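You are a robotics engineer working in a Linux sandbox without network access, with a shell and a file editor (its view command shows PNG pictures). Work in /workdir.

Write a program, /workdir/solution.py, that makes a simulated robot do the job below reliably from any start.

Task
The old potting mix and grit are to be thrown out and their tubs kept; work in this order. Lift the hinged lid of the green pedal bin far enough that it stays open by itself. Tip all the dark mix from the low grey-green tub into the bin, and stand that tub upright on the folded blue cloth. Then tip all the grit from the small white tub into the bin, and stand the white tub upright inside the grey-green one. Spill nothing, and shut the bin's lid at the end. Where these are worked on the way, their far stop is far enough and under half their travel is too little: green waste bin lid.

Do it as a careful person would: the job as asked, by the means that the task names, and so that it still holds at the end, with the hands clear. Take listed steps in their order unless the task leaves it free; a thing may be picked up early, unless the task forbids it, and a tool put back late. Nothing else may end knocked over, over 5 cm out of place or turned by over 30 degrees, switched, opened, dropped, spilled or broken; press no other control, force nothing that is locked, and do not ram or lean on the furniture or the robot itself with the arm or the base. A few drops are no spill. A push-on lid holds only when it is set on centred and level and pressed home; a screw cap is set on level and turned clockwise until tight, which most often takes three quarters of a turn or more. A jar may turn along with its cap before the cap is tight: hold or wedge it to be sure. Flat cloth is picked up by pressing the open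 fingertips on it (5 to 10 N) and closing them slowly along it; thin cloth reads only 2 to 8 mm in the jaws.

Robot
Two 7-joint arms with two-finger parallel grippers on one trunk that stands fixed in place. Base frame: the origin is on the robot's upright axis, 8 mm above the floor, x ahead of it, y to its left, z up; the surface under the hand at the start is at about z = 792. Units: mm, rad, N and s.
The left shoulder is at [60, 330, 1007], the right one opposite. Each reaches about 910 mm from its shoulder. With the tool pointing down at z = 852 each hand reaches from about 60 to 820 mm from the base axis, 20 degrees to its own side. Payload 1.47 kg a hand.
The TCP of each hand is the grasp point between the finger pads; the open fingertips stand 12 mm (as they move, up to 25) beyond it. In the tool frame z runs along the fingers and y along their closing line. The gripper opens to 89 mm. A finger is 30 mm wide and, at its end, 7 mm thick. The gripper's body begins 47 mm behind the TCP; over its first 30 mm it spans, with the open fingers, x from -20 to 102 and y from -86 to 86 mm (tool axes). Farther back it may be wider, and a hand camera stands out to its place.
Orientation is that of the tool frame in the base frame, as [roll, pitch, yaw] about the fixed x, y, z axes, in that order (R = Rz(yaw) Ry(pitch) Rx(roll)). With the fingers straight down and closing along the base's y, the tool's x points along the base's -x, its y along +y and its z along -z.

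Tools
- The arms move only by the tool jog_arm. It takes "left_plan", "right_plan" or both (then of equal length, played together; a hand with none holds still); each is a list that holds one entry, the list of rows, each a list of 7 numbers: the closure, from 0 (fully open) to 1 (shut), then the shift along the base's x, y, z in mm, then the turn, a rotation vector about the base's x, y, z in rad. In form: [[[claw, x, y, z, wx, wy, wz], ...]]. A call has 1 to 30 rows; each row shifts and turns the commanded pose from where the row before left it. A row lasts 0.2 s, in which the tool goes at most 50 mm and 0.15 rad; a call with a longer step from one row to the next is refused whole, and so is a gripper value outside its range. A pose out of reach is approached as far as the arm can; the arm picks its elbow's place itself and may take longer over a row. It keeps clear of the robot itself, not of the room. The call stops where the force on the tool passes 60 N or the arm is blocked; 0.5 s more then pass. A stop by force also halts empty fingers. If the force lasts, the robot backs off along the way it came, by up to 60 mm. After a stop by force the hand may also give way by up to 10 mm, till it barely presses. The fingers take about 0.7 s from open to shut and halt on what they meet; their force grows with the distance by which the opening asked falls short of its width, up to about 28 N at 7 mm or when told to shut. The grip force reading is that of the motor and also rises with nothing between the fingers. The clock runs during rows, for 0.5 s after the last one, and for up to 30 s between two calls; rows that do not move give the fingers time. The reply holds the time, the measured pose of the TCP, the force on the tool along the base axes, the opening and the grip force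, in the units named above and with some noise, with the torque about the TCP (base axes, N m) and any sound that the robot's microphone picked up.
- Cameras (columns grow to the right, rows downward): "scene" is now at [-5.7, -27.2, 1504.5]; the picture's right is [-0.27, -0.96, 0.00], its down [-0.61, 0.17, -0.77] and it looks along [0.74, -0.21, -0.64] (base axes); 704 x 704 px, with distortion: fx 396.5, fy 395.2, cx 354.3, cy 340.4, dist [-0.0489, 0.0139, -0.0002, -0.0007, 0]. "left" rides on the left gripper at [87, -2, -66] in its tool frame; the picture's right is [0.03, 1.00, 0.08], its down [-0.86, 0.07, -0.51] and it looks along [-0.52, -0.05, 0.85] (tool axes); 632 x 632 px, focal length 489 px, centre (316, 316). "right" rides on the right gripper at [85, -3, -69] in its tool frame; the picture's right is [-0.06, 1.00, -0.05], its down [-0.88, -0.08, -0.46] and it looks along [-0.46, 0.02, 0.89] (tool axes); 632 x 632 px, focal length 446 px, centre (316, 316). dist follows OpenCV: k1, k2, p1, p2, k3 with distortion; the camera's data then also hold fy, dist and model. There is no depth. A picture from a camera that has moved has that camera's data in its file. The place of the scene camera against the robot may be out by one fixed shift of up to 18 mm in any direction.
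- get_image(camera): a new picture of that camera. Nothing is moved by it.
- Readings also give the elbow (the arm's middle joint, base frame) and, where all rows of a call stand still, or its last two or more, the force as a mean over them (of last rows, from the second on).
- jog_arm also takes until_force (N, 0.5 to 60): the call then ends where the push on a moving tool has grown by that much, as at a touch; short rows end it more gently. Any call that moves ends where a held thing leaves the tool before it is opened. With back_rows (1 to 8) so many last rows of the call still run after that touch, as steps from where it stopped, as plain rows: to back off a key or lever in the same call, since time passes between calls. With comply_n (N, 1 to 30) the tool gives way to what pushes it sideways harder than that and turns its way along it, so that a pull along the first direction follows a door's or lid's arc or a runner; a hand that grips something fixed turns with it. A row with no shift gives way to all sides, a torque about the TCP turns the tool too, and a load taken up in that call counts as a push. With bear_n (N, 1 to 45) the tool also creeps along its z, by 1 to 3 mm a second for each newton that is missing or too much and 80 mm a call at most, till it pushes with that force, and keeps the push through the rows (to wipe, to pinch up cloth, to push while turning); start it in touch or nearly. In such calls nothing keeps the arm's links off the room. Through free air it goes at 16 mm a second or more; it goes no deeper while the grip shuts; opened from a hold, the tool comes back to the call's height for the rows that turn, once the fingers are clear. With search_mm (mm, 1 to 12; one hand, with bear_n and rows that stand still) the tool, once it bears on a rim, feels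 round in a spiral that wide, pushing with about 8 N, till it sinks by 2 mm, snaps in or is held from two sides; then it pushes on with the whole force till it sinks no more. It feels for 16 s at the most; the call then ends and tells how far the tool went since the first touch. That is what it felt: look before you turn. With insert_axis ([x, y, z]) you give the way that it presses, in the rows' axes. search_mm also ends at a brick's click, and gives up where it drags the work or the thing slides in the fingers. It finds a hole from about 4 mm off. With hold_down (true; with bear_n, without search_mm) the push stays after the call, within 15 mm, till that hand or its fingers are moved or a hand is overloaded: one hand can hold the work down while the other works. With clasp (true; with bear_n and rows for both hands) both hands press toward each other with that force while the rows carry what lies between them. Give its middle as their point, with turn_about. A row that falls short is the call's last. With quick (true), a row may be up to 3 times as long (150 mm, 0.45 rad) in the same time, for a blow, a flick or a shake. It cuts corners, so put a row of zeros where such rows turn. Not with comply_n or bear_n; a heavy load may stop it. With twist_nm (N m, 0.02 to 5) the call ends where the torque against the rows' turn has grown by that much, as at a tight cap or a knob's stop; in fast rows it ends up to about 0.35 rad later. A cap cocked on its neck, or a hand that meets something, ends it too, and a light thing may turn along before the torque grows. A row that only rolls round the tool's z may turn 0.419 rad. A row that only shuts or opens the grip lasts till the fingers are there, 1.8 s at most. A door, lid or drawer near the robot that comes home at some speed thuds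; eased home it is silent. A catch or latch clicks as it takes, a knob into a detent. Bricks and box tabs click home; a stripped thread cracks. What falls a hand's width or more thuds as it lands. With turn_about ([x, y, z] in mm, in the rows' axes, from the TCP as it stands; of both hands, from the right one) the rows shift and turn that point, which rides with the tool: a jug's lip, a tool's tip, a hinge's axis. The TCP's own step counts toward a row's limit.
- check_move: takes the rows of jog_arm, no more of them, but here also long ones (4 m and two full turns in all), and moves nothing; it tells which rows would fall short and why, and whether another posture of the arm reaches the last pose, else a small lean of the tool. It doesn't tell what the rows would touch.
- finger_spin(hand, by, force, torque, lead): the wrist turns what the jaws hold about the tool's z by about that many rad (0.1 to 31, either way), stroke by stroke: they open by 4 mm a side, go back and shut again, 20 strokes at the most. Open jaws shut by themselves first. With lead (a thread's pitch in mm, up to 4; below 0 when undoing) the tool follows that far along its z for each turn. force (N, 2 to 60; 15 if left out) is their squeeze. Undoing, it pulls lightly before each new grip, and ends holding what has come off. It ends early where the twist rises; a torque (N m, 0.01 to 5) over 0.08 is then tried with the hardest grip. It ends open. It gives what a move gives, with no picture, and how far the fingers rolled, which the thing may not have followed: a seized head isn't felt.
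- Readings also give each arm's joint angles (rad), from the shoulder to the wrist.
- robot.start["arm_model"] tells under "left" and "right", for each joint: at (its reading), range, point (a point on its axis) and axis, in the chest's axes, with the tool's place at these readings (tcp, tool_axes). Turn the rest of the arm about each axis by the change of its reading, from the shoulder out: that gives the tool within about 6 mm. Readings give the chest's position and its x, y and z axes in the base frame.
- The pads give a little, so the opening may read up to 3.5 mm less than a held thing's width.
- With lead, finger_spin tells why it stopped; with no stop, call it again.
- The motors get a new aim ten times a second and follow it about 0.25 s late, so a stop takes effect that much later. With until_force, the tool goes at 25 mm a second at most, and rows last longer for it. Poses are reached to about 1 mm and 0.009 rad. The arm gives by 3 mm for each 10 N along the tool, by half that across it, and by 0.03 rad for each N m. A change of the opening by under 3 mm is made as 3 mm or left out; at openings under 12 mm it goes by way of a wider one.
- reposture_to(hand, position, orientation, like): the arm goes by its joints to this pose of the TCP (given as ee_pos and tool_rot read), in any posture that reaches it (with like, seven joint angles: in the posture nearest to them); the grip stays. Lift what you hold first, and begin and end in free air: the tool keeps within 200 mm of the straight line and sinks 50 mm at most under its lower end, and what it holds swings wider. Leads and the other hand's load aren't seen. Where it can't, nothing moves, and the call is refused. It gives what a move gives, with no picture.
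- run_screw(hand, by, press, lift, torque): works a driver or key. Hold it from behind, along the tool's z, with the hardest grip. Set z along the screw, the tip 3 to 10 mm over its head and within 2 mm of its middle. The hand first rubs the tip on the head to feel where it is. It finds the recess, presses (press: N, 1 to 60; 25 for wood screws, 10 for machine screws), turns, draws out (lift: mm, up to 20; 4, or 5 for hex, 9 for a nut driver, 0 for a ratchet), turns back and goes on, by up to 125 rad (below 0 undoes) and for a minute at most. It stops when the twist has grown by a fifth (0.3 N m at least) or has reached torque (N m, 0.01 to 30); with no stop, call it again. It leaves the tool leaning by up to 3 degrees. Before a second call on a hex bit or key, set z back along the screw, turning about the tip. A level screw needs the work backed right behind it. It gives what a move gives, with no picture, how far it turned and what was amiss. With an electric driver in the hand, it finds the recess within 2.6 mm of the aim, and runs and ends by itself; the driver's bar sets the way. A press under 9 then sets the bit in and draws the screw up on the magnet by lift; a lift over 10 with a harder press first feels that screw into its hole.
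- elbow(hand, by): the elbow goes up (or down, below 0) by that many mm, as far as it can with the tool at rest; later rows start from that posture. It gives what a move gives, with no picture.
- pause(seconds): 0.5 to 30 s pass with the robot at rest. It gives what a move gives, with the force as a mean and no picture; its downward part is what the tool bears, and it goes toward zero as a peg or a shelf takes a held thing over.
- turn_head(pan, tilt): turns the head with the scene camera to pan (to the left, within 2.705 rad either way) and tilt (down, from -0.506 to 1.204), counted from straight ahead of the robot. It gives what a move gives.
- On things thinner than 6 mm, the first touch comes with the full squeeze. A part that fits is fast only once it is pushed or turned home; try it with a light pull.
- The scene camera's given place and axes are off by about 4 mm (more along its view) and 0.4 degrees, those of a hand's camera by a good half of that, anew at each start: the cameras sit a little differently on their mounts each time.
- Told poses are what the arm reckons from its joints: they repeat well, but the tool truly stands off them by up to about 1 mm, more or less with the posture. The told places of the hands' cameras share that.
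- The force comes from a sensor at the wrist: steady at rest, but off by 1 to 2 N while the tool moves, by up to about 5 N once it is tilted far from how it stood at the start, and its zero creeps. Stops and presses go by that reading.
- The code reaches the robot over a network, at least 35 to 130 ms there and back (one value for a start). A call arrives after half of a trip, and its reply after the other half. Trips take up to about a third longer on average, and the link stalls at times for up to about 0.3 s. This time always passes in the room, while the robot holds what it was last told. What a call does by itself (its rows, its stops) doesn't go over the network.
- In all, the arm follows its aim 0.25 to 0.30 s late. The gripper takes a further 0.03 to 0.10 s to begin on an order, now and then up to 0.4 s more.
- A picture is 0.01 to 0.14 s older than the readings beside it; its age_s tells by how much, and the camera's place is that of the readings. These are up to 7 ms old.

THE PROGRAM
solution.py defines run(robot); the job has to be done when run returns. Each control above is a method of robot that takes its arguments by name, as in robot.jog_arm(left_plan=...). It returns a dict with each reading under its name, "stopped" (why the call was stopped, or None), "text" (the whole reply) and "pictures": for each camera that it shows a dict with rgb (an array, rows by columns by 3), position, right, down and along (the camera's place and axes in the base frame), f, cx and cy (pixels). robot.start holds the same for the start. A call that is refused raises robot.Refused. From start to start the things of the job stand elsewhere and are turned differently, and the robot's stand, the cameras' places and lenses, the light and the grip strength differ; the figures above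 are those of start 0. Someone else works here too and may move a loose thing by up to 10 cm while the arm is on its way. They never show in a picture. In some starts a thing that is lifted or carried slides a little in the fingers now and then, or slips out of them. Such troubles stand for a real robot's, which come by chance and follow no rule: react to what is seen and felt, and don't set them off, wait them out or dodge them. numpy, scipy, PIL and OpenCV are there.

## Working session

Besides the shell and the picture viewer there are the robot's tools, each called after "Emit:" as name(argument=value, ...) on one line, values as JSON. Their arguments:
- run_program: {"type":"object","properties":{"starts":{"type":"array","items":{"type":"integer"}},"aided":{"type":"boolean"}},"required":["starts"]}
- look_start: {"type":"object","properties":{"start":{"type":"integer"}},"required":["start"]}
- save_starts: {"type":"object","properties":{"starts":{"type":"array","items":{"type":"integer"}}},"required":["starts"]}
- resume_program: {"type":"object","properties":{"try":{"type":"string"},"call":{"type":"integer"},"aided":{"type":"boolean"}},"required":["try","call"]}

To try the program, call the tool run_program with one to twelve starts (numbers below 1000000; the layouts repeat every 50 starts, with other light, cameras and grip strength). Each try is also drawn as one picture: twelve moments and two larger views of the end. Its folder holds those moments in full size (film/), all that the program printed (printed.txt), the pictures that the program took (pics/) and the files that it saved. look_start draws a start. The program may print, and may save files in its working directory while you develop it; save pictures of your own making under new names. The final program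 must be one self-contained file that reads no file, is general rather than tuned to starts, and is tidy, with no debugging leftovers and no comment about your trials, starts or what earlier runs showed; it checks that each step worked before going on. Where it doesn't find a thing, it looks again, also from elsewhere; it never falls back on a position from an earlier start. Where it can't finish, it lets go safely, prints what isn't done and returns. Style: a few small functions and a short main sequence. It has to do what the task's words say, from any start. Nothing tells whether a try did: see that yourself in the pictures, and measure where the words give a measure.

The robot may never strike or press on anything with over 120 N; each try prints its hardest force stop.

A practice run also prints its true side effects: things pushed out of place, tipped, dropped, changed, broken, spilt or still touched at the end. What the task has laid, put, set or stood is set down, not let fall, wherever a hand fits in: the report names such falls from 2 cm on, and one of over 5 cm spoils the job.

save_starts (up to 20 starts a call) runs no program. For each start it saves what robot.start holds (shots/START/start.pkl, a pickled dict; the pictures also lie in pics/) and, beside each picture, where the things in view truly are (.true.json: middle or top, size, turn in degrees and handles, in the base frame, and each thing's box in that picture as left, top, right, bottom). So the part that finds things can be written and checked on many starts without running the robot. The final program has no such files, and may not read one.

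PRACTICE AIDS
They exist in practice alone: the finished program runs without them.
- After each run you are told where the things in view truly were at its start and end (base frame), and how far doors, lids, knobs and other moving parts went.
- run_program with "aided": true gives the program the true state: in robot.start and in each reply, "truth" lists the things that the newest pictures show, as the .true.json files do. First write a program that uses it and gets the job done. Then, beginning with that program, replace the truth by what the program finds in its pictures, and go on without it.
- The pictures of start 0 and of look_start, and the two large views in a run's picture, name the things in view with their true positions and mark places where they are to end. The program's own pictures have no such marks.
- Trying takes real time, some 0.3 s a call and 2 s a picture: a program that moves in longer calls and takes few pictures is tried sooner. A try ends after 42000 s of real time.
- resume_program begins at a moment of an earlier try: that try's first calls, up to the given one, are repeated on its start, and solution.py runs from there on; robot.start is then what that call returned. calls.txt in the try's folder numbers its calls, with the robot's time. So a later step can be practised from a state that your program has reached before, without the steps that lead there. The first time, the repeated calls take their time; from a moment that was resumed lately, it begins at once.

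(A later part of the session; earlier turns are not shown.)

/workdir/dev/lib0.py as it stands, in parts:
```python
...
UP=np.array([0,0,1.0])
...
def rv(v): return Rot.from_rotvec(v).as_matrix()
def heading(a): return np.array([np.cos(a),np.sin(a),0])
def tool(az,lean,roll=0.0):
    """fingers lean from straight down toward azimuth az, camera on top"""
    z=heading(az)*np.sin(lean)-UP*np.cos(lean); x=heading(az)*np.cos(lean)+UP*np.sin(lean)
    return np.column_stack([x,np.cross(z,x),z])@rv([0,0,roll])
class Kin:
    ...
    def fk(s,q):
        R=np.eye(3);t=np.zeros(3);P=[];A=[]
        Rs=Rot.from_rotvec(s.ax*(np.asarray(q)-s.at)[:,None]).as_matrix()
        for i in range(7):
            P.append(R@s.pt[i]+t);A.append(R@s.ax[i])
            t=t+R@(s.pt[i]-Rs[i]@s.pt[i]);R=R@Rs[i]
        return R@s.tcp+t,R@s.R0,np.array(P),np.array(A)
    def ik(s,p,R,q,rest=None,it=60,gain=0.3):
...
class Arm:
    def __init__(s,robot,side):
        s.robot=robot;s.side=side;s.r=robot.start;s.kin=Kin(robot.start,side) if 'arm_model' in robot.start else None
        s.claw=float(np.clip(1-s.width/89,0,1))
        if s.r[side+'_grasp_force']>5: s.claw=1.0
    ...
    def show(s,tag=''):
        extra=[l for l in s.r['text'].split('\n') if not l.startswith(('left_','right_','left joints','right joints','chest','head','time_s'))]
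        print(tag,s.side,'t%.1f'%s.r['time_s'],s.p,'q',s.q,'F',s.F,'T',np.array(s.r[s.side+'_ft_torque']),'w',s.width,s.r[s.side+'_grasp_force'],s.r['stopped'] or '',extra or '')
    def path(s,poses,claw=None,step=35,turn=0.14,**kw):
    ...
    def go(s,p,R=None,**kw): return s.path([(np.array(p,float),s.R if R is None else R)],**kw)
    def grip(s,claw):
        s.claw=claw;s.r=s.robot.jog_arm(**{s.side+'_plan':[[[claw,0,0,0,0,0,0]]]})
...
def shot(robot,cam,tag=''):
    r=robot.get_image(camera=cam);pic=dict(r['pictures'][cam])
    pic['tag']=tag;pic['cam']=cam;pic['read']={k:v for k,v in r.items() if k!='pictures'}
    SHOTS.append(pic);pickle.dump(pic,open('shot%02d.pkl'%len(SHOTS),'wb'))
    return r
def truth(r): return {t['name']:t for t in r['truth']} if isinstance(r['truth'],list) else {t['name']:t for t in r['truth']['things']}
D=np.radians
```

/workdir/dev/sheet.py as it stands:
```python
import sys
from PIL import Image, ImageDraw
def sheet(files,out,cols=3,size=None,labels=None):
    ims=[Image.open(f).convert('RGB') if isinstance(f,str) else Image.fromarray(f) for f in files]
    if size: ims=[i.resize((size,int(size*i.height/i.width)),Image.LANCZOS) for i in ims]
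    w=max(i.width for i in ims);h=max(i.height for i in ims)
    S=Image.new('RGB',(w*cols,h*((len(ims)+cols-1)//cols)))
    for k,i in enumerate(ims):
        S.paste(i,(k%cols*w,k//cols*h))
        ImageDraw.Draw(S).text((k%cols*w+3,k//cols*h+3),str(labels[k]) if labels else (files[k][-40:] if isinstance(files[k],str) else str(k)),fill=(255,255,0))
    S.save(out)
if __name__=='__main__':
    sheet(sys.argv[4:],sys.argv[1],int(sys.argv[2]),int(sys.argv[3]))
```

```bash
cd /workdir && head -22 runs/005_start0/printed.txt | cut -c1-200; python3 dev/sheet.py /tmp/a.png 4 480 $(ls runs/005_start0/pics/*.png | tail -n +4)
```

```text
ik [-0.   -0.81 -0.    2.23 -0.    1.2  -0.  ] 0.22385697884441164
 right t6.8 [ 519.4 -299.6 1259.7] q [ 1.41 -1.49 -1.07  2.32  0.41  0.45 -1.43] F [-1.3  0.8 -2.7] T [ 0.34 -0.14 -0.2 ] w 88.8 0.1  
ik [-0.   -0.87 -0.    2.25  0.    1.24 -0.  ] 0.23524369192087388
 left t10.2 [ 380.2  329.7 1199.7] q [ 0.   -0.87  0.    2.26 -0.    1.23  0.  ] F [ 0.8  0.8 -0.3] T [-0.09  0.08 -0.04] w 88.8 0.0  
 left t13.0 [ 373.3   18.3 1104.2] q [ 0.89 -0.13 -0.1   2.93  0.01 -1.31 -0.02] F [ 2.   2.5 -2.6] T [-0.21 -0.29 -0.43] w 0.0 22.9  
 left t14.7 [ 417.1  -24.7 1108.4] q [ 0.88  0.04 -0.09  2.72  0.   -1.27  0.01] F [ 1.9  2.3 -2.8] T [-0.24 -0.3  -0.4 ] w 0.0 22.4  
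2 1.5 left t16.8 [ 417.2  -23.8 1133. ] q [ 0.87 -0.05 -0.09  2.71 -0.   -1.18 -0.  ] F [ 1.9  1.9 -4.3] T [-0.23 -0.3  -0.43] w 0.0 23.3  
   rest 1.5 left t17.9 [ 417.2  -23.8 1133. ] q [ 0.87 -0.05 -0.09  2.71  0.   -1.19 -0.  ] F [ 2.2  2.1 -3.7] T [-0.21 -0.27 -0.43] w 0.0 23.0  
10 9.7 left t19.9 [ 421.   -24.7 1167.6] q [ 0.86 -0.12 -0.09  2.68 -0.01 -1.12 -0.01] F [ 2.2  1.9 -3.8] T [-0.2  -0.29 -0.44] w 0.0 22.7  
   rest 9.7 left t21.0 [ 421.   -24.7 1167.5] q [ 0.86 -0.12 -0.09  2.68 -0.01 -1.12 -0.01] F [ 1.6  2.3 -3.8] T [-0.23 -0.31 -0.41] w 0.0 23.1  
   back 5.6 left t23.5 [ 418.5  -23.9 1150.4] q [ 0.86 -0.09 -0.09  2.7  -0.01 -1.16 -0.  ] F [ 1.4  2.3 -4. ] T [-0.23 -0.3  -0.39] w 0.0 22.8  
25 25.1 left t26.2 [ 441.5  -24.6 1230.2] q [ 0.84 -0.17 -0.08  2.56  0.02 -1.01 -0.03] F [ 1.   2.4 -3.7] T [-0.21 -0.38 -0.43] w 0.0 22.8  
   rest 25.0 left t27.3 [ 441.3  -24.6 1229.8] q [ 0.84 -0.17 -0.08  2.56  0.02 -1.01 -0.03] F [ 1.   2.6 -3.6] T [-0.22 -0.4  -0.44] w 0.0 23.0  
   back 20.9 left t29.8 [ 434.4  -24.2 1213.4] q [ 0.84 -0.16 -0.08  2.6   0.   -1.04 -0.01] F [ 1.5  2.3 -4. ] T [-0.21 -0.36 -0.46] w 0.0 22.7  
40 40.6 left t32.4 [ 478.   -21.9 1286. ] q [ 0.8  -0.14 -0.1   2.39 -0.   -0.94 -0.01] F [ 0.8  2.2 -3. ] T [-0.18 -0.44 -0.45] w 0.0 23.1  
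   rest 40.6 left t33.6 [ 477.9  -21.8 1285.9] q [ 0.8  -0.14 -0.1   2.39 -0.   -0.94 -0.01] F [ 1.   2.1 -3.2] T [-0.18 -0.44 -0.46] w 0.0 23.4  
   back 36.5 left t36.0 [ 466.8  -22.9 1271.4] q [ 0.81 -0.15 -0.08  2.44  0.03 -0.96 -0.04] F [ 1.6  2.6 -3.6] T [-0.18 -0.41 -0.44] w 0.0 23.1  
55 56.1 left t38.9 [ 527.   -19.  1329.4] q [ 0.76 -0.02 -0.13  2.18 -0.02 -0.91  0.01] F [ 1.8  2.7 -3.5] T [-0.16 -0.5  -0.44] w 0.0 22.4  
   rest 56.0 left t40.1 [ 526.7  -19.3 1328.9] q [ 0.76 -0.02 -0.13  2.18 -0.02 -0.91  0.01] F [ 1.7  2.7 -3.5] T [-0.16 -0.49 -0.43] w 0.0 22.7  
   back 52.1 left t42.5 [ 513.2  -20.4 1318.9] q [ 0.77 -0.06 -0.11  2.23  0.01 -0.92 -0.01] F [ 1.7  2.3 -3.9] T [-0.16 -0.47 -0.44] w 0.0 22.5  
65 66.6 left t44.2 [ 565.3  -15.5 1355. ] q [ 0.73  0.07 -0.13  2.01  0.01 -0.88  0.01] F [ 2.   2.5 -3.3] T [-0.1  -0.49 -0.44] w 0.0 23.0  
   rest 66.5 left t45.3 [ 564.9  -15.6 1354.8] q [ 0.73  0.07 -0.13  2.01  0.01 -0.89  0.01] F [ 2.1  2.6 -3.5] T [-0.12 -0.51 -0.43] w 0.0 22.6  
```

View /tmp/a.png

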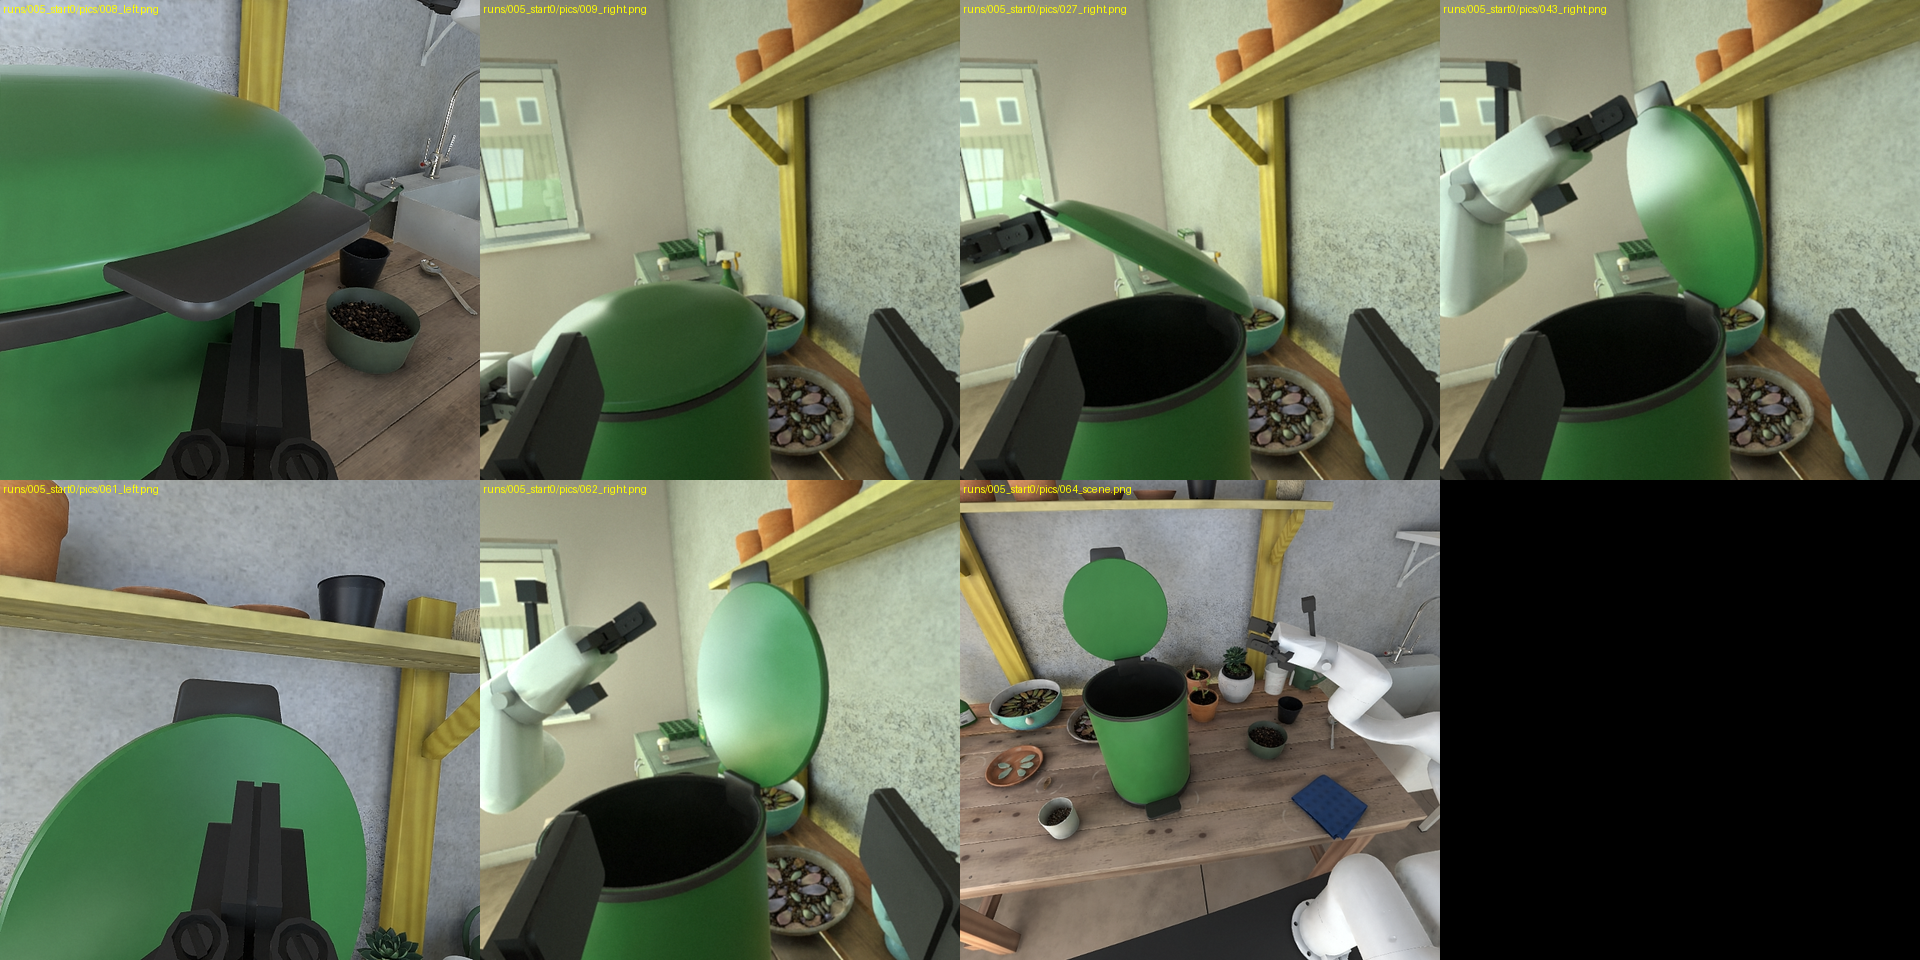

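```bash
cd /workdir && sed -i "s/ if 'arm_model' in robot.start else None/ if 'arm_model' in robot.start else print('no model')/" dev/lib0.py && cat > dev/e3.py <<'E'
def run(robot):
    T=truth(robot.start);L=Arm(robot,'left');R=Arm(robot,'right')
    b=T['green waste bin'];top=np.array([*b['centre'][:2],b['foot_top_z'][1]])
    L.go([400,250,1300],tool(D(-55),D(85)),claw=0);L.show()
    for A,B,name,side,r,H,az in ((R,L,'tub of potting mix',-1,67,62,D(-10)),(L,R,'tub of grit',1,41.5,75,D(-60))):
        t=T[name];c=np.array([*t['centre'][:2],t['foot_top_z'][1]])
        al=D(40);Rm=tool(az,al)
        sag=22**2/2/r
        p=c-side*Rm[:,1]*(r-1-sag/2)-5*heading(az)+3*UP
        A.go([450,side*350,1150],tool(az,al),claw=0.6);A.show()
        A.go(p+UP*60,Rm);A.show();shot(robot,A.side)
        A.go(p,Rm,step=15);A.show();shot(robot,A.side)
        A.grip(1);A.show();shot(robot,A.side)
        loc=A.R.T@(c-A.p);axis=A.R.T@UP
        def st(tag):
            t=truth(A.r).get(name);A.show(tag)
            print('      tilt %.0f'%np.degrees(np.arccos((A.R@axis)[2])),'true',t['tilt'],'in hand',A.R.T@(t['centre']-A.p),'exp',loc-axis*H/2)
        st('grip')
        A.go(p+UP*50,Rm,step=15);A.r=robot.pause(seconds=0.5);st('lift');shot(robot,A.side)
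        d=top-[60,330*side,0];az2=np.arctan2(d[1],d[0])
        def pour(u):
            Rp=tool(az2,al+(D(103)-al)*u**1.5,side*D(160)*u)
            a=Rp@axis;s=np.hypot(a[0],a[1])
            low=max(r*s+max(0,H*a[2]),(Rp@(loc-[105,0,-66]))[2]+10)
            cc=top-35*a*[1,1,0]+UP*(low+30)
            return cc-Rp@loc,Rp
        p0,R0=pour(0)
        A.go(p0-270*heading(az2+D(-20*side)),R0);st('stage')
        A.go(p0,R0);st('over')
        last=0
        for u in (0.3,0.4,0.5,0.6,0.7,0.8,0.9,1):
            A.path([pour(x) for x in np.linspace(last,u,int((u-last)*40)+2)[1:]]);last=u
            st('u%.1f'%u);shot(robot,A.side);shot(robot,B.side)
        A.path([pour(x) for x in np.linspace(1,0,26)[1:]]);st('back');shot(robot,A.side)
        A.go(p0-270*heading(az2+D(-20*side)),R0);st('stage')
        A.go(p+UP*50,Rm);A.go(p+UP*15,Rm);A.go(p-UP*10,Rm,step=3,until_force=3);st('down')
        A.grip(0.6);st('open');A.go(p+UP*80,Rm);shot(robot,A.side)
        A.go([400,330*side,1150]);A.go([400,280*side,1300],tool(D(-55*side),D(85)),claw=0);A.show()
E
cat dev/lib0.py dev/e3.py > solution.py
```

```text
(no output)
```

Emit:
resume_program(try="005_start0", call=52, aided=true)

```text
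start 0: the program ran to its end; ended at 196 s after 95 calls; force stops 0; side effects: none; picture: runs/006_start0/film.png
truly, at the start (base frame, mm): green waste bin lid middle [562.0, -27.0, 1155.0], turned to -0.0 degrees (shut 0.0, open 94.0); tub of potting mix middle [581.0, -433.0, 823.0], turned 144.0 degrees; green waste bin middle [563.0, -27.0, 964.0], turned -85.0 degrees; folded cleaning cloth middle [309.0, -513.0, 801.0]; tub of grit middle [452.0, 229.0, 829.0], turned -49.0 degrees; soil tub top [581.0, -433.0, 796.0], turned 144.0 degrees
truly, at the end (base frame, mm): green waste bin lid middle [710.0, -14.0, 1265.0], turned to 94.0 degrees (shut 0.0, open 94.0); tub of potting mix middle [580.0, -437.0, 823.0], turned 144.0 degrees; green waste bin middle [563.0, -27.0, 964.0], turned -85.0 degrees; folded cleaning cloth middle [309.0, -513.0, 801.0]; tub of grit middle [454.0, 231.0, 829.0], turned -49.0 degrees; soil tub top [580.0, -437.0, 796.0], turned 144.0 degrees
truly, parts that move: green waste bin lid turns from 0 (shut) to 94 (open) degrees: -0 at the start, -0 to 94 on the way, 94 at the end; green waste bin pedal turns from 0 (shut) to 6 (open) degrees: -0 at the start, -0 to -0 on the way, -0 at the end
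e 11 in hand [-22.15  35.3   35.94] exp [-23.34  37.13  34.14]
u0.6 left t162.1 [ 603.9  -28.  1260.9] q [ 0.81  0.28 -0.42  1.11 -2.71 -0.59  1.14] F [ 1.4  2.2 -2.9] T [-0.25 -0.06 -0.34] w 10.0 28.3  
      tilt 78 true 78 in hand [-23.21  36.97  35.23] exp [-23.34  37.13  34.14]
u0.7 left t163.8 [ 591.6  -38.9 1244.1] q [ 0.7   0.1  -0.19  1.48 -2.68 -0.25  0.73] F [ 1.3  2.6 -2.9] T [-0.26 -0.13 -0.41] w 10.0 28.0  
      tilt 94 true 94 in hand [-23.82  37.28  35.72] exp [-23.34  37.13  34.14]
u0.8 left t168.9 [ 580.7  -44.8 1235.8] q [ 1.44 -0.01 -0.82  1.71 -3.08  0.06  0.84] F [ 1.9  2.5 -2.5] T [-0.2  -0.22 -0.43] w 10.0 27.4  
      tilt 110 true 110 in hand [-23.39  36.46  35.04] exp [-23.34  37.13  34.14]
u0.9 left t171.5 [ 567.9  -51.8 1263.8] q [ 1.77 -0.15 -1.09  1.81 -2.88  0.24  0.24] F [ 2.1  2.7 -3. ] T [-0.2  -0.31 -0.47] w 10.0 27.7  
      tilt 125 true 124 in hand [-23.25  36.95  35.22] exp [-23.34  37.13  34.14]
u1.0 left t173.2 [ 558.   -56.2 1288.3] q [ 1.69 -0.2  -0.95  1.9  -2.94  0.47 -0.02] F [ 2.3  2.4 -3.6] T [-0.18 -0.44 -0.45] w 10.0 28.3  
      tilt 140 true 140 in hand [-22.19  37.28  35.04] exp [-23.34  37.13  34.14]
back left t180.0 [ 580.4    5.7 1245.9] q [ 2.31 -0.34 -1.49  1.51 -0.48  0.98  0.21] F [ 1.1  1.3 -0.8] T [-0.15  0.09 -0.15] w 10.0 28.4  
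      tilt 1 true 0 in hand [-20.39  34.8   33.59] exp [-23.34  37.13  34.14]
stage left t182.5 [ 427.9  228.2 1246.4] q [ 1.4  -1.05 -0.56  2.09 -0.7   1.29  0.24] F [ 1.  1. -1.] T [-0.13  0.06 -0.12] w 10.0 27.6  
      tilt 0 true 0 in hand [-21.08  34.93  35.02] exp [-23.34  37.13  34.14]
down left t189.1 [482.3 252.1 871.4] q [ 1.42 -1.45 -1.57  2.56 -1.3   0.79 -0.32] F [ 0.6  1.1 -0.3] T [-0.13  0.08 -0.1 ] w 9.6 28.1 stopped in row 7 (left hand): the force on the tool changed by as much as was asked; the commanded pose now lies on the row's line, as far along as the tool got ["stopped in row 7 (left hand): the force on the tool changed by as much as was asked; the commanded pose now lies on the row's line, as far along as the tool got"]
      tilt 0 true 0 in hand [-24.16  35.06  35.08] exp [-23.34  37.13  34.14]
open left t190.1 [482.3 252.1 871.4] q [ 1.42 -1.45 -1.57  2.56 -1.3   0.79 -0.32] F [ 0.8  1.1 -0.4] T [-0.15  0.08 -0.11] w 35.5 0.0  
      tilt 0 true 0 in hand [-24.16  35.06  35.08] exp [-23.34  37.13  34.14]
 left t196.4 [ 400.5  281.2 1300.7] q [ 1.34 -1.68 -0.71  2.46 -0.68  0.69 -0.19] F [ 1.4  2.3 -2.1] T [-0.27 -0.14 -0.35] w 88.3 0.1
```

```bash
cd /workdir && head -58 runs/006_start0/printed.txt | cut -c1-170 | sed 's/ T \[[^]]*\]//;s/ exp.*//' ; python3 dev/sheet.py /tmp/a.png 6 320 $(ls runs/006_start0/pics/*.png | grep -v 000_ | head -22);python3 dev/sheet.py /tmp/b.png 6 320 $(ls runs/006_start0/pics/*.png | tail -22)
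```

```text
 left t78.2 [ 400.5  249.7 1300.6] q [ 0.44 -0.48 -0.73  2.08 -1.92 -1.15  1.47] F [ 1.7  2.6 -2. ] w 88.8 0.1  
 right t81.3 [ 450.3 -351.3 1148.8] q [-0.25 -0.81  0.17  2.48  0.1   0.78  0.04] F [-0.7  0.1 -0.9] w 36.0 0.0  
 right t84.0 [ 564.9 -495.1  918.2] q [ 0.37  0.04 -0.56  2.39  1.19  0.04 -1.19] F [-0.2  0.2 -0.7] w 36.0 0.1  
 right t86.0 [ 564.9 -494.8  856.7] q [ 0.33  0.25 -0.54  2.27  1.96  0.11 -1.89] F [-0.1  0.1 -2. ] w 36.0 0.1  
 right t87.3 [ 564.9 -495.2  856.6] q [ 0.33  0.24 -0.53  2.27  1.95  0.11 -1.88] F [ 0.1 -0.2 -0.8] w 7.2 27.8  
grip right t87.3 [ 564.9 -495.2  856.6] q [ 0.33  0.24 -0.53  2.27  1.95  0.11 -1.88] F [ 0.1 -0.2 -0.8] w 7.2 27.8  
      tilt 0 true 0 in hand [-18.43 -62.02  28.18]
lift right t90.1 [ 564.9 -494.9  906.7] q [ 0.32  0.08 -0.51  2.36  1.37  0.04 -1.36] F [ 0.1 -0.1 -3. ] w 6.5 27.9  
      tilt 0 true 5 in hand [-22.33 -59.5   32.99]
stage right t93.4 [ 421.8 -294.9 1231.3] q [ 0.14 -0.78 -0.15  2.19  0.26  1.12 -0.58] F [ 0.1 -0.3 -3.3] w 6.5 27.8  
      tilt 0 true 5 in hand [-20.88 -59.33  32.9 ]
over right t96.4 [ 592.2  -85.3 1233.8] q [ 0.2  -0.09  0.19  1.68  0.14  0.87 -0.2 ] F [-0.1  0.1 -2.9] w 6.5 27.5  
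      tilt 0 true 6 in hand [-21.85 -59.36  34.5 ]
u0.3 right t100.4 [ 625.6  -58.9 1293.3] q [ 0.23 -0.01  0.19  1.53  0.14  0.74 -1.02] F [ 0.   0.3 -3.4] w 6.5 27.5  
      tilt 35 true 40 in hand [-21.84 -60.27  33.94]
u0.4 right t102.4 [ 626.9  -47.6 1308.6] q [ 0.24 -0.02  0.2   1.57  0.14  0.62 -1.29] F [-0.6  0.2 -3.8] w 6.5 28.0  
      tilt 49 true 54 in hand [-21.95 -60.86  34.44]
u0.5 right t104.1 [ 621.1  -32.6 1311.3] q [ 0.26 -0.06  0.21  1.69  0.17  0.43 -1.57] F [-0.4  0.3 -3.7] w 6.5 27.9  
      tilt 62 true 67 in hand [-21.24 -61.2   33.55]
u0.6 right t105.9 [ 609.9  -19.9 1307.1] q [ 0.3  -0.1   0.21  1.83  0.17  0.2  -1.84] F [-0.3  0.4 -3.7] w 6.5 27.1  
      tilt 78 true 83 in hand [-20.62 -61.73  33.59]
u0.7 right t108.4 [ 594.4   -7.6 1293.9] q [ 0.42 -0.12  0.15  1.99  0.21 -0.08 -2.14] F [-0.7  0.9 -3.1] w 6.5 27.4  
      tilt 93 true 97 in hand [-19.61 -62.47  33.37]
u0.8 right t110.3 [ 576.6    4.1 1281.8] q [ 0.19 -0.12  0.4   2.12  0.12 -0.36 -2.3 ] F [-0.5  0.2 -3.2] w 6.5 27.7  
      tilt 109 true 113 in hand [-19.61 -62.59  33.18]
u0.9 right t112.1 [ 559.6   14.2 1266.6] q [ 0.13 -0.05  0.52  2.21  0.18 -0.67 -2.64] F [-0.9  0.6 -3.1] w 6.5 27.0  
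      tilt 125 true 127 in hand [-18.41 -62.49  32.06]
u1.0 right t113.8 [ 545.    23.3 1288.1] q [ 0.16  0.02  0.56  2.18  0.23 -0.87 -2.99] F [-1.   0.8 -3.2] w 6.5 26.6  
      tilt 140 true 141 in hand [-17.79 -61.96  32.27]
back right t120.5 [ 592.4  -84.  1231.3] q [ 0.21 -0.09  0.18  1.68  0.15  0.87 -0.2 ] F [ 0.2  0.  -1.4] w 6.5 26.7  
      tilt 1 true 5 in hand [-21.12 -59.76  33.76]
stage right t123.1 [ 421.7 -294.1 1230.9] q [ 0.2  -0.78 -0.19  2.19  0.21  1.11 -0.55] F [ 0.   0.1 -1.3] w 6.5 27.4  
      tilt 0 true 5 in hand [-20.53 -59.6   33.57]
down right t129.1 [ 564.  -495.   863.1] q [ 0.68  0.29 -0.92  2.3   1.84  0.21 -1.72] F [-0.1 -0.1 -1.2] w 6.5 27.8 stopped in row 5 (right hand): 
      tilt 1 true 3 in hand [-20.07 -60.36  31.04]
open right t130.1 [ 564.1 -495.   863.2] q [ 0.68  0.29 -0.92  2.3   1.84  0.21 -1.72] F [-0.2  0.3 -0.9] w 36.0 0.1  
      tilt 1 true 0 in hand [-21.88 -59.49  34.86]
 right t137.3 [ 399.9 -279.2 1301. ] q [ 0.98 -1.38 -0.67  2.5   0.09  0.56 -0.74] F [-0.7  0.5 -1.8] w 88.3 0.2  
 left t139.3 [ 449.7  349.8 1149.9] q [ 0.32  0.11 -0.88  1.61 -2.36 -1.51  1.47] F [ 1.   1.2 -0.9] w 35.5 0.1  
 left t141.3 [481.6 252.  929.5] q [ 0.41  0.25 -0.76  2.19 -2.02 -0.99  1.01] F [ 0.8  1.4 -0.6] w 35.5 0.1  
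 left t142.9 [482.1 251.4 870. ] q [ 0.33  0.38 -0.69  2.27 -1.84 -0.96  0.76] F [ 0.6  1.1 -0.5] w 35.5 0.1  
 left t144.3 [482.1 251.4 870.5] q [ 0.32  0.39 -0.69  2.27 -1.83 -0.97  0.76] F [0.7 0.7 0.2] w 10.0 28.3  
grip left t144.3 [482.1 251.4 870.5] q [ 0.32  0.39 -0.69  2.27 -1.83 -0.97  0.76] F [0.7 0.7 0.2] w 10.0 28.3  
      tilt 0 true 0 in hand [-23.55  34.9   34.6 ]
lift left t147.8 [482.  251.9 919.5] q [ 0.38  0.27 -0.74  2.19 -2.   -0.99  0.97] F [ 0.7  1.1 -1.7] w 10.0 27.9  
      tilt 1 true 0 in hand [-23.19  34.72  34.64]
stage left t150.6 [ 427.5  227.9 1246. ] q [ 0.45 -0.2  -0.33  1.47 -2.87 -1.25  2.63] F [ 1.1  1.2 -1.3] w 10.0 27.9  
      tilt 0 true 0 in hand [-21.87  34.85  35.3 ]
over left t153.1 [ 535.8   71.8 1244.6] q [ 0.51  0.56 -0.25  0.43 -2.85 -1.47  2.95] F [ 0.9  1.4 -1.7] w 10.0 28.0  ['left hand out of reach, appr
      tilt 1 true 1 in hand [-21.91  34.71  35.72]
u0.3 left t154.4 [ 536.2   70.6 1243.5] q [ 0.51  0.57 -0.26  0.41 -2.84 -1.48  2.96] F [ 1.   1.4 -1.7] w 10.0 28.2  ['left hand out of reach, appr
      tilt 0 true 1 in hand [-21.82  35.59  35.68]
u0.4 left t155.7 [ 537.8   69.6 1244.3] q [ 0.52  0.56 -0.26  0.45 -2.83 -1.46  2.93] F [ 1.   1.7 -1.2] w 10.0 28.2  ['left hand out of reach, appr
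      tilt 1 true 2 in hand [-22.05  34.98  36.02]
u0.5 left t157.7 [ 547.    54.5 1247. ] q [ 0.54  0.57 -0.21  0.43 -2.93 -1.4   2.78] F [ 1.1  1.5 -1.7] w 10.0 28.0  ['left hand out of reach, appr
      tilt 10 true 11 in hand [-22.15  35.3   35.94]
u0.6 left t162.1 [ 603.9  -28.  1260.9] q [ 0.81  0.28 -0.42  1.11 -2.71 -0.59  1.14] F [ 1.4  2.2 -2.9] w 10.0 28.3  
      tilt 78 true 78 in hand [-23.21  36.97  35.23]
```

View /tmp/a.png

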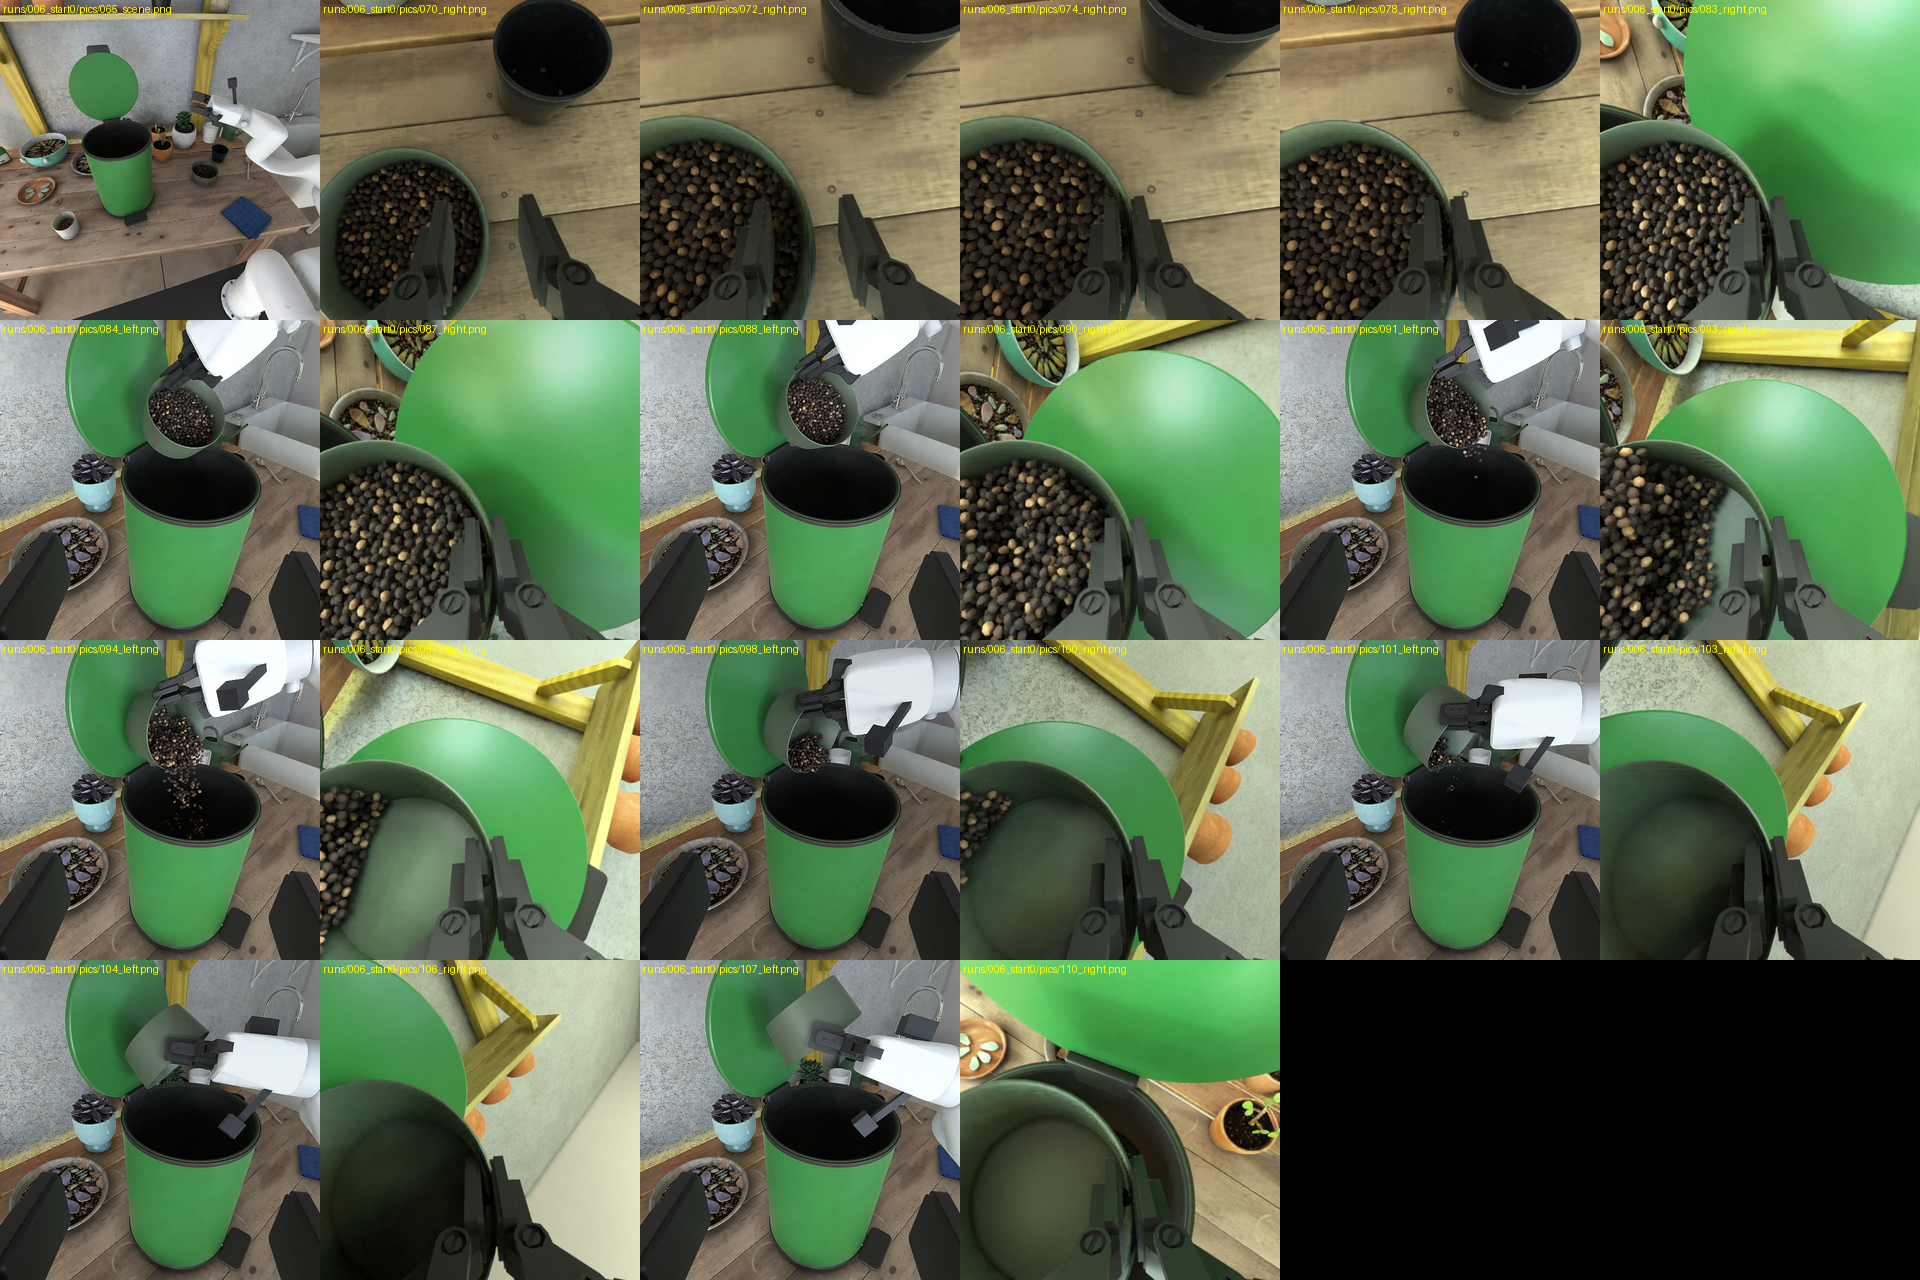

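View /tmp/b.png

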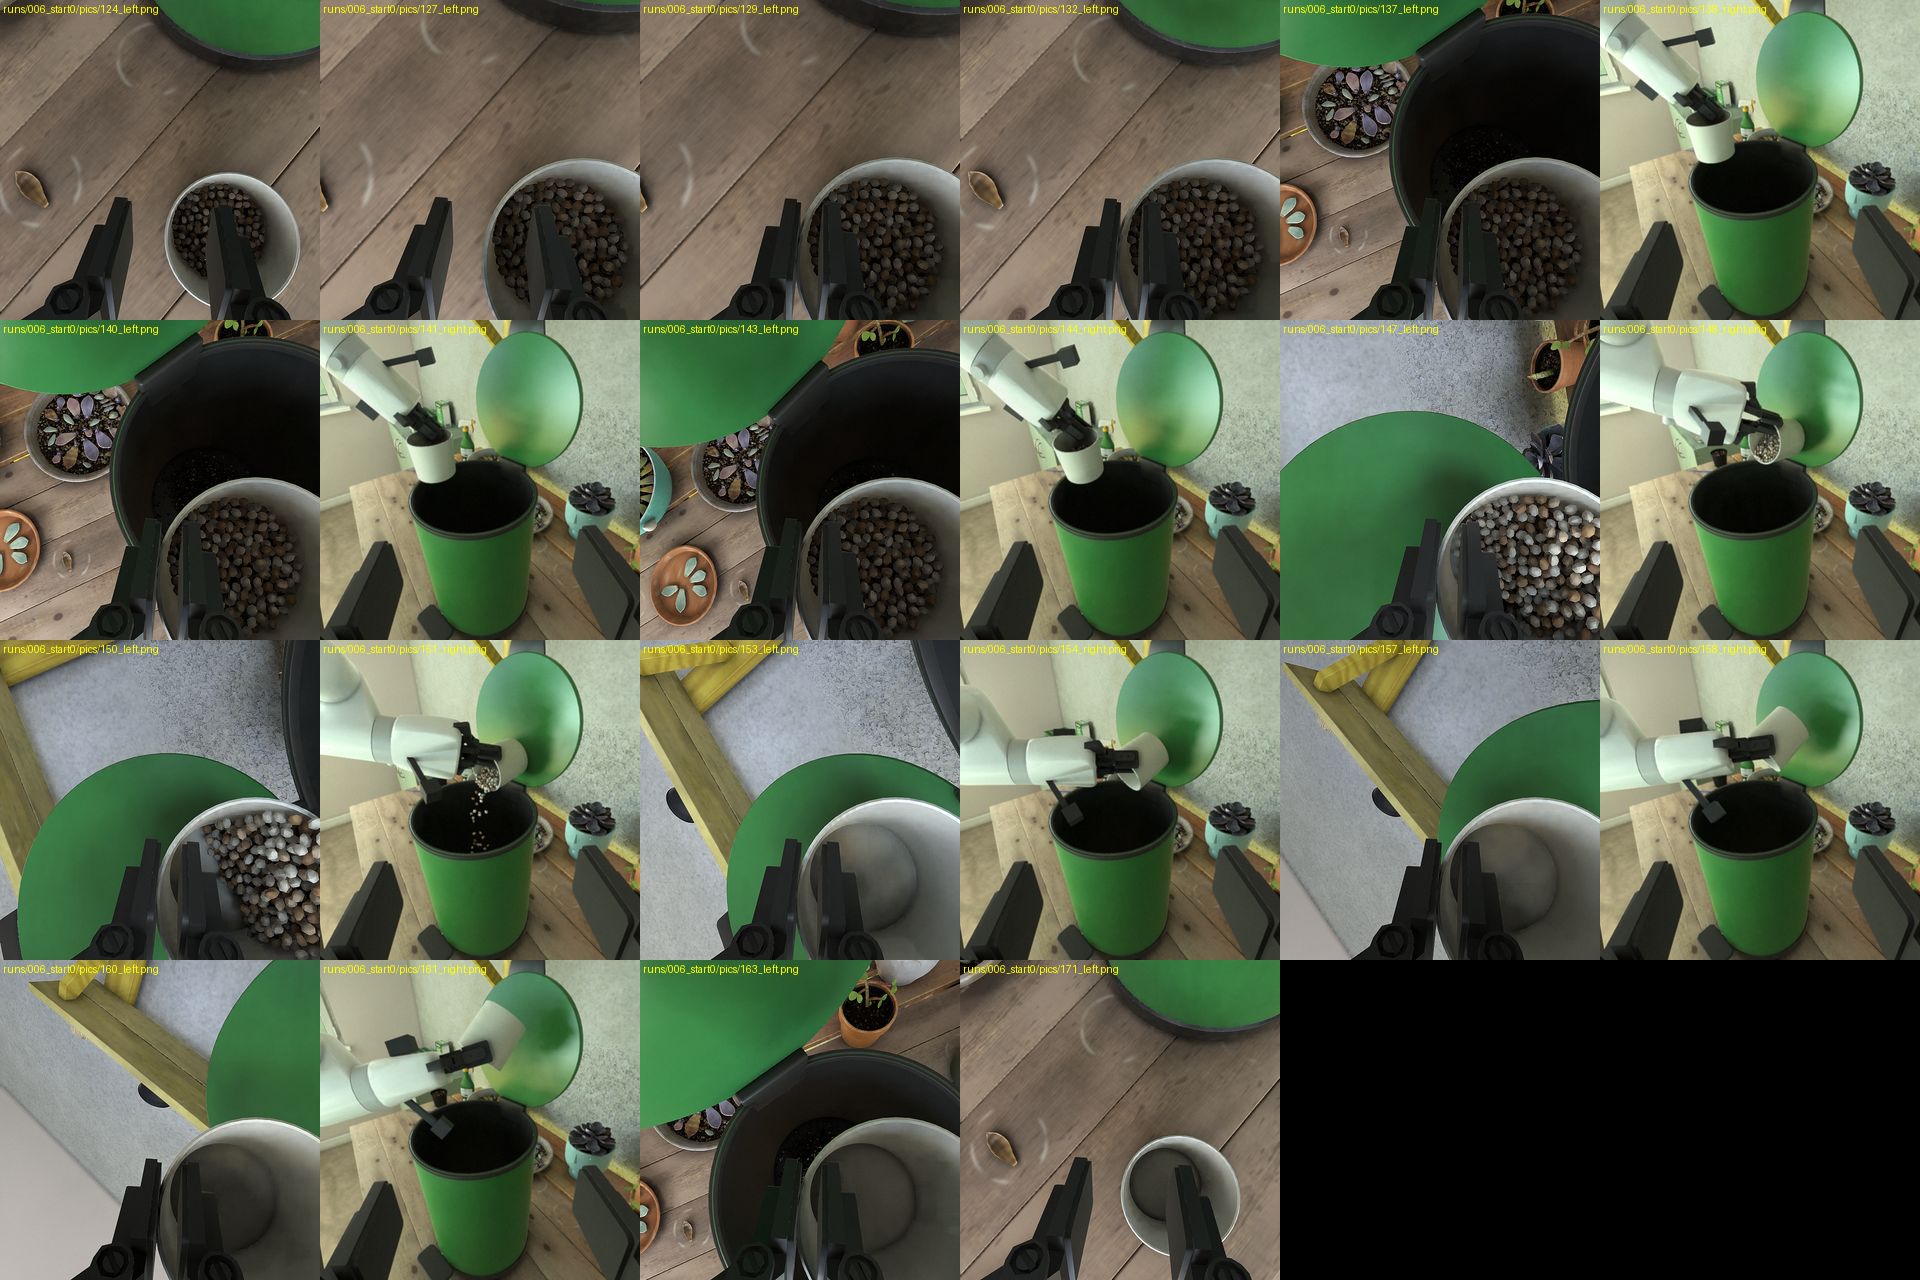

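```bash
cd /workdir && cat > dev/ik1.py <<'E'
import sys;sys.path.insert(0,'dev')
from lib0 import *
d=pickle.load(open('shots/0/start.pkl','rb'))
K={s:Kin(d,s) for s in('left','right')}
def sim(s,q,p2,R2,n=40):
    k=K[s];p,R,_,_=k.fk(q);w=Rot.from_matrix(R2@R.T).as_rotvec()
    for u in np.linspace(0,1,n+1)[1:]:
        q,e=k.ik(p+u*(p2-p),rv(u*w)@R,q,it=10)
    return q,e
A=np.array
print(sim('left',[0.73,0.09,-0.23,2.05,0,-1.05,0.02],A([400,250,1300]),tool(D(-55),D(85))),'[ 0.44 -0.48 -0.73  2.08 -1.92 -1.15  1.47]')
print(sim('right',[-0.25,-0.81,0.17,2.48,0.1,0.78,0.04],A([564.9,-495.1,918.2]),tool(D(-10),D(40))),'[ 0.37  0.04 -0.56  2.39  1.19  0.04 -1.19]')
print(sim('right',[0,-0.87,0,2.4,0,1.08,0],A([541.9,-433.9,963.9]),tool(0,D(35))),'[ 0.18 -0.23 -0.41  2.53  0.21  0.24 -0.44]')
print(sim('right',[0.18,-0.23,-0.41,2.53,0.21,0.24,-0.44],A([470.4,-432.3,913.5]),tool(0,D(75))),'[ 1.36 -1.   -1.92  3.   -0.26 -1.12 -1.01]')
print(sim('right',[0,-0.81,0,2.23,0,1.2,0],A([520,-300,1260]),tool(D(65),D(105))),'[ 1.41 -1.49 -1.07  2.32  0.41  0.45 -1.43]')
k=K['right'];r=A((0,-0.3,0,1.8,0,0.5,0))
for z in (860,1000,1180,1300):
  print('z',z)
  for dist in (280,330,400,500,600,700,780,840):
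    print(dist,' '.join('%d:%s'%(l,(lambda q,e:'%5.2f/%.1f'%(q[5],q[3]) if e<2 else '   --    ')(*k.ik(A([60+dist,-330,z]),tool(0,D(l)),r))) for l in ((10,20,30,40,50) if z<1100 else (40,60,75,90,105))))
E
python3 dev/ik1.py
```

```text
(array([ 0.55, -0.53, -0.79,  2.07, -1.99, -1.08,  1.51]), np.float64(1.0319538864586613e-05)) [ 0.44 -0.48 -0.73  2.08 -1.92 -1.15  1.47]
(array([ 0.33,  0.04, -0.52,  2.4 ,  1.18,  0.03, -1.18]), np.float64(0.00032646682333226963)) [ 0.37  0.04 -0.56  2.39  1.19  0.04 -1.19]
(array([ 0.18, -0.23, -0.41,  2.54,  0.21,  0.23, -0.43]), np.float64(0.00027730581665266903)) [ 0.18 -0.23 -0.41  2.53  0.21  0.24 -0.44]
(array([ 1.35, -0.99, -1.91,  3.  , -0.25, -1.12, -1.  ]), np.float64(2.406945251989507e-05)) [ 1.36 -1.   -1.92  3.   -0.26 -1.12 -1.01]
(array([ 1.4 , -1.48, -1.07,  2.32,  0.43,  0.45, -1.45]), np.float64(8.692394462298247e-06)) [ 1.41 -1.49 -1.07  2.32  0.41  0.45 -1.43]
z 860
280 10: 0.63/3.0 20: 0.46/3.1 30:   --     40:   --     50:   --    
330 10: 0.55/2.8 20: 0.31/3.0 30: 0.04/3.1 40:   --     50:   --    
400 10: 0.52/2.6 20: 0.25/2.8 30:-0.05/2.9 40:-0.40/3.0 50:-0.81/3.0
500 10: 0.57/2.3 20: 0.29/2.4 30:-0.01/2.6 40:-0.33/2.7 50:-0.67/2.7
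600 10: 0.70/1.8 20: 0.41/2.0 30: 0.11/2.2 40:-0.20/2.3 50:-0.51/2.4
700 10: 0.92/1.3 20: 0.59/1.5 30: 0.28/1.7 40:-0.02/1.9 50:-0.32/2.0
780 10:   --     20: 0.85/0.9 30: 0.49/1.2 40: 0.16/1.4 50:-0.13/1.6
840 10:   --     20:   --     30:   --     40: 0.38/1.0 50: 0.06/1.2
z 1000
280 10: 1.15/2.7 20: 1.02/2.8 30: 0.89/3.0 40: 0.78/3.1 50:   --    
330 10: 1.05/2.6 20: 0.88/2.7 30: 0.70/2.9 40: 0.51/3.0 50:   --    
400 10: 0.98/2.4 20: 0.76/2.5 30: 0.53/2.7 40: 0.28/2.8 50:-0.01/3.0
500 10: 0.97/2.0 20: 0.71/2.2 30: 0.45/2.4 40: 0.17/2.5 50:-0.14/2.7
600 10: 1.05/1.6 20: 0.77/1.9 30: 0.48/2.0 40: 0.19/2.2 50:-0.12/2.3
700 10: 1.28/1.0 20: 0.92/1.3 30: 0.60/1.6 40: 0.30/1.8 50:-0.01/1.9
780 10:   --     20:   --     30: 0.80/1.1 40: 0.45/1.3 50: 0.14/1.5
840 10:   --     20:   --     30:   --     40: 0.69/0.8 50: 0.31/1.1
z 1180
280 40: 1.11/2.5 60: 0.75/2.8 75: 0.47/3.1 90:   --     105:   --    
330 40: 0.98/2.5 60: 0.56/2.8 75: 0.18/3.0 90:   --     105:   --    
400 40: 0.83/2.4 60: 0.34/2.7 75:-0.11/2.9 90:-0.67/3.0 105:-1.30/3.0
500 40: 0.72/2.1 60: 0.16/2.5 75:-0.31/2.6 90:-0.82/2.7 105:-1.31/2.7
600 40: 0.70/1.8 60: 0.11/2.2 75:-0.35/2.3 90:-0.81/2.4 105:-1.22/2.3
700 40: 0.79/1.4 60: 0.16/1.8 75:-0.29/1.9 90:-0.71/2.0 105:-1.07/1.9
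780 40: 1.05/0.6 60: 0.28/1.4 75:-0.17/1.5 90:-0.57/1.6 105:-0.90/1.4
840 40:   --     60: 0.46/0.9 75:-0.03/1.1 90:-0.41/1.2 105:-0.69/1.0
z 1300
280 40: 1.33/2.1 60: 0.92/2.4 75: 0.58/2.6 90: 0.19/2.9 105:-0.30/3.0
330 40: 1.24/2.0 60: 0.79/2.4 75: 0.42/2.6 90:-0.01/2.8 105:-0.55/3.0
400 40: 1.14/1.9 60: 0.64/2.3 75: 0.23/2.5 90:-0.24/2.7 105:-0.77/2.8
500 40: 1.06/1.7 60: 0.50/2.1 75: 0.06/2.3 90:-0.41/2.5 105:-0.89/2.5
600 40: 1.07/1.3 60: 0.45/1.8 75:-0.00/2.0 90:-0.45/2.2 105:-0.88/2.2
700 40: 1.38/0.4 60: 0.51/1.4 75: 0.04/1.7 90:-0.40/1.8 105:-0.78/1.8
780 40:   --     60: 0.69/0.8 75: 0.16/1.2 90:-0.27/1.4 105:-0.63/1.3
840 40:   --     60:   --     75: 0.43/0.5 90:-0.08/0.9 105:-0.39/0.7
```

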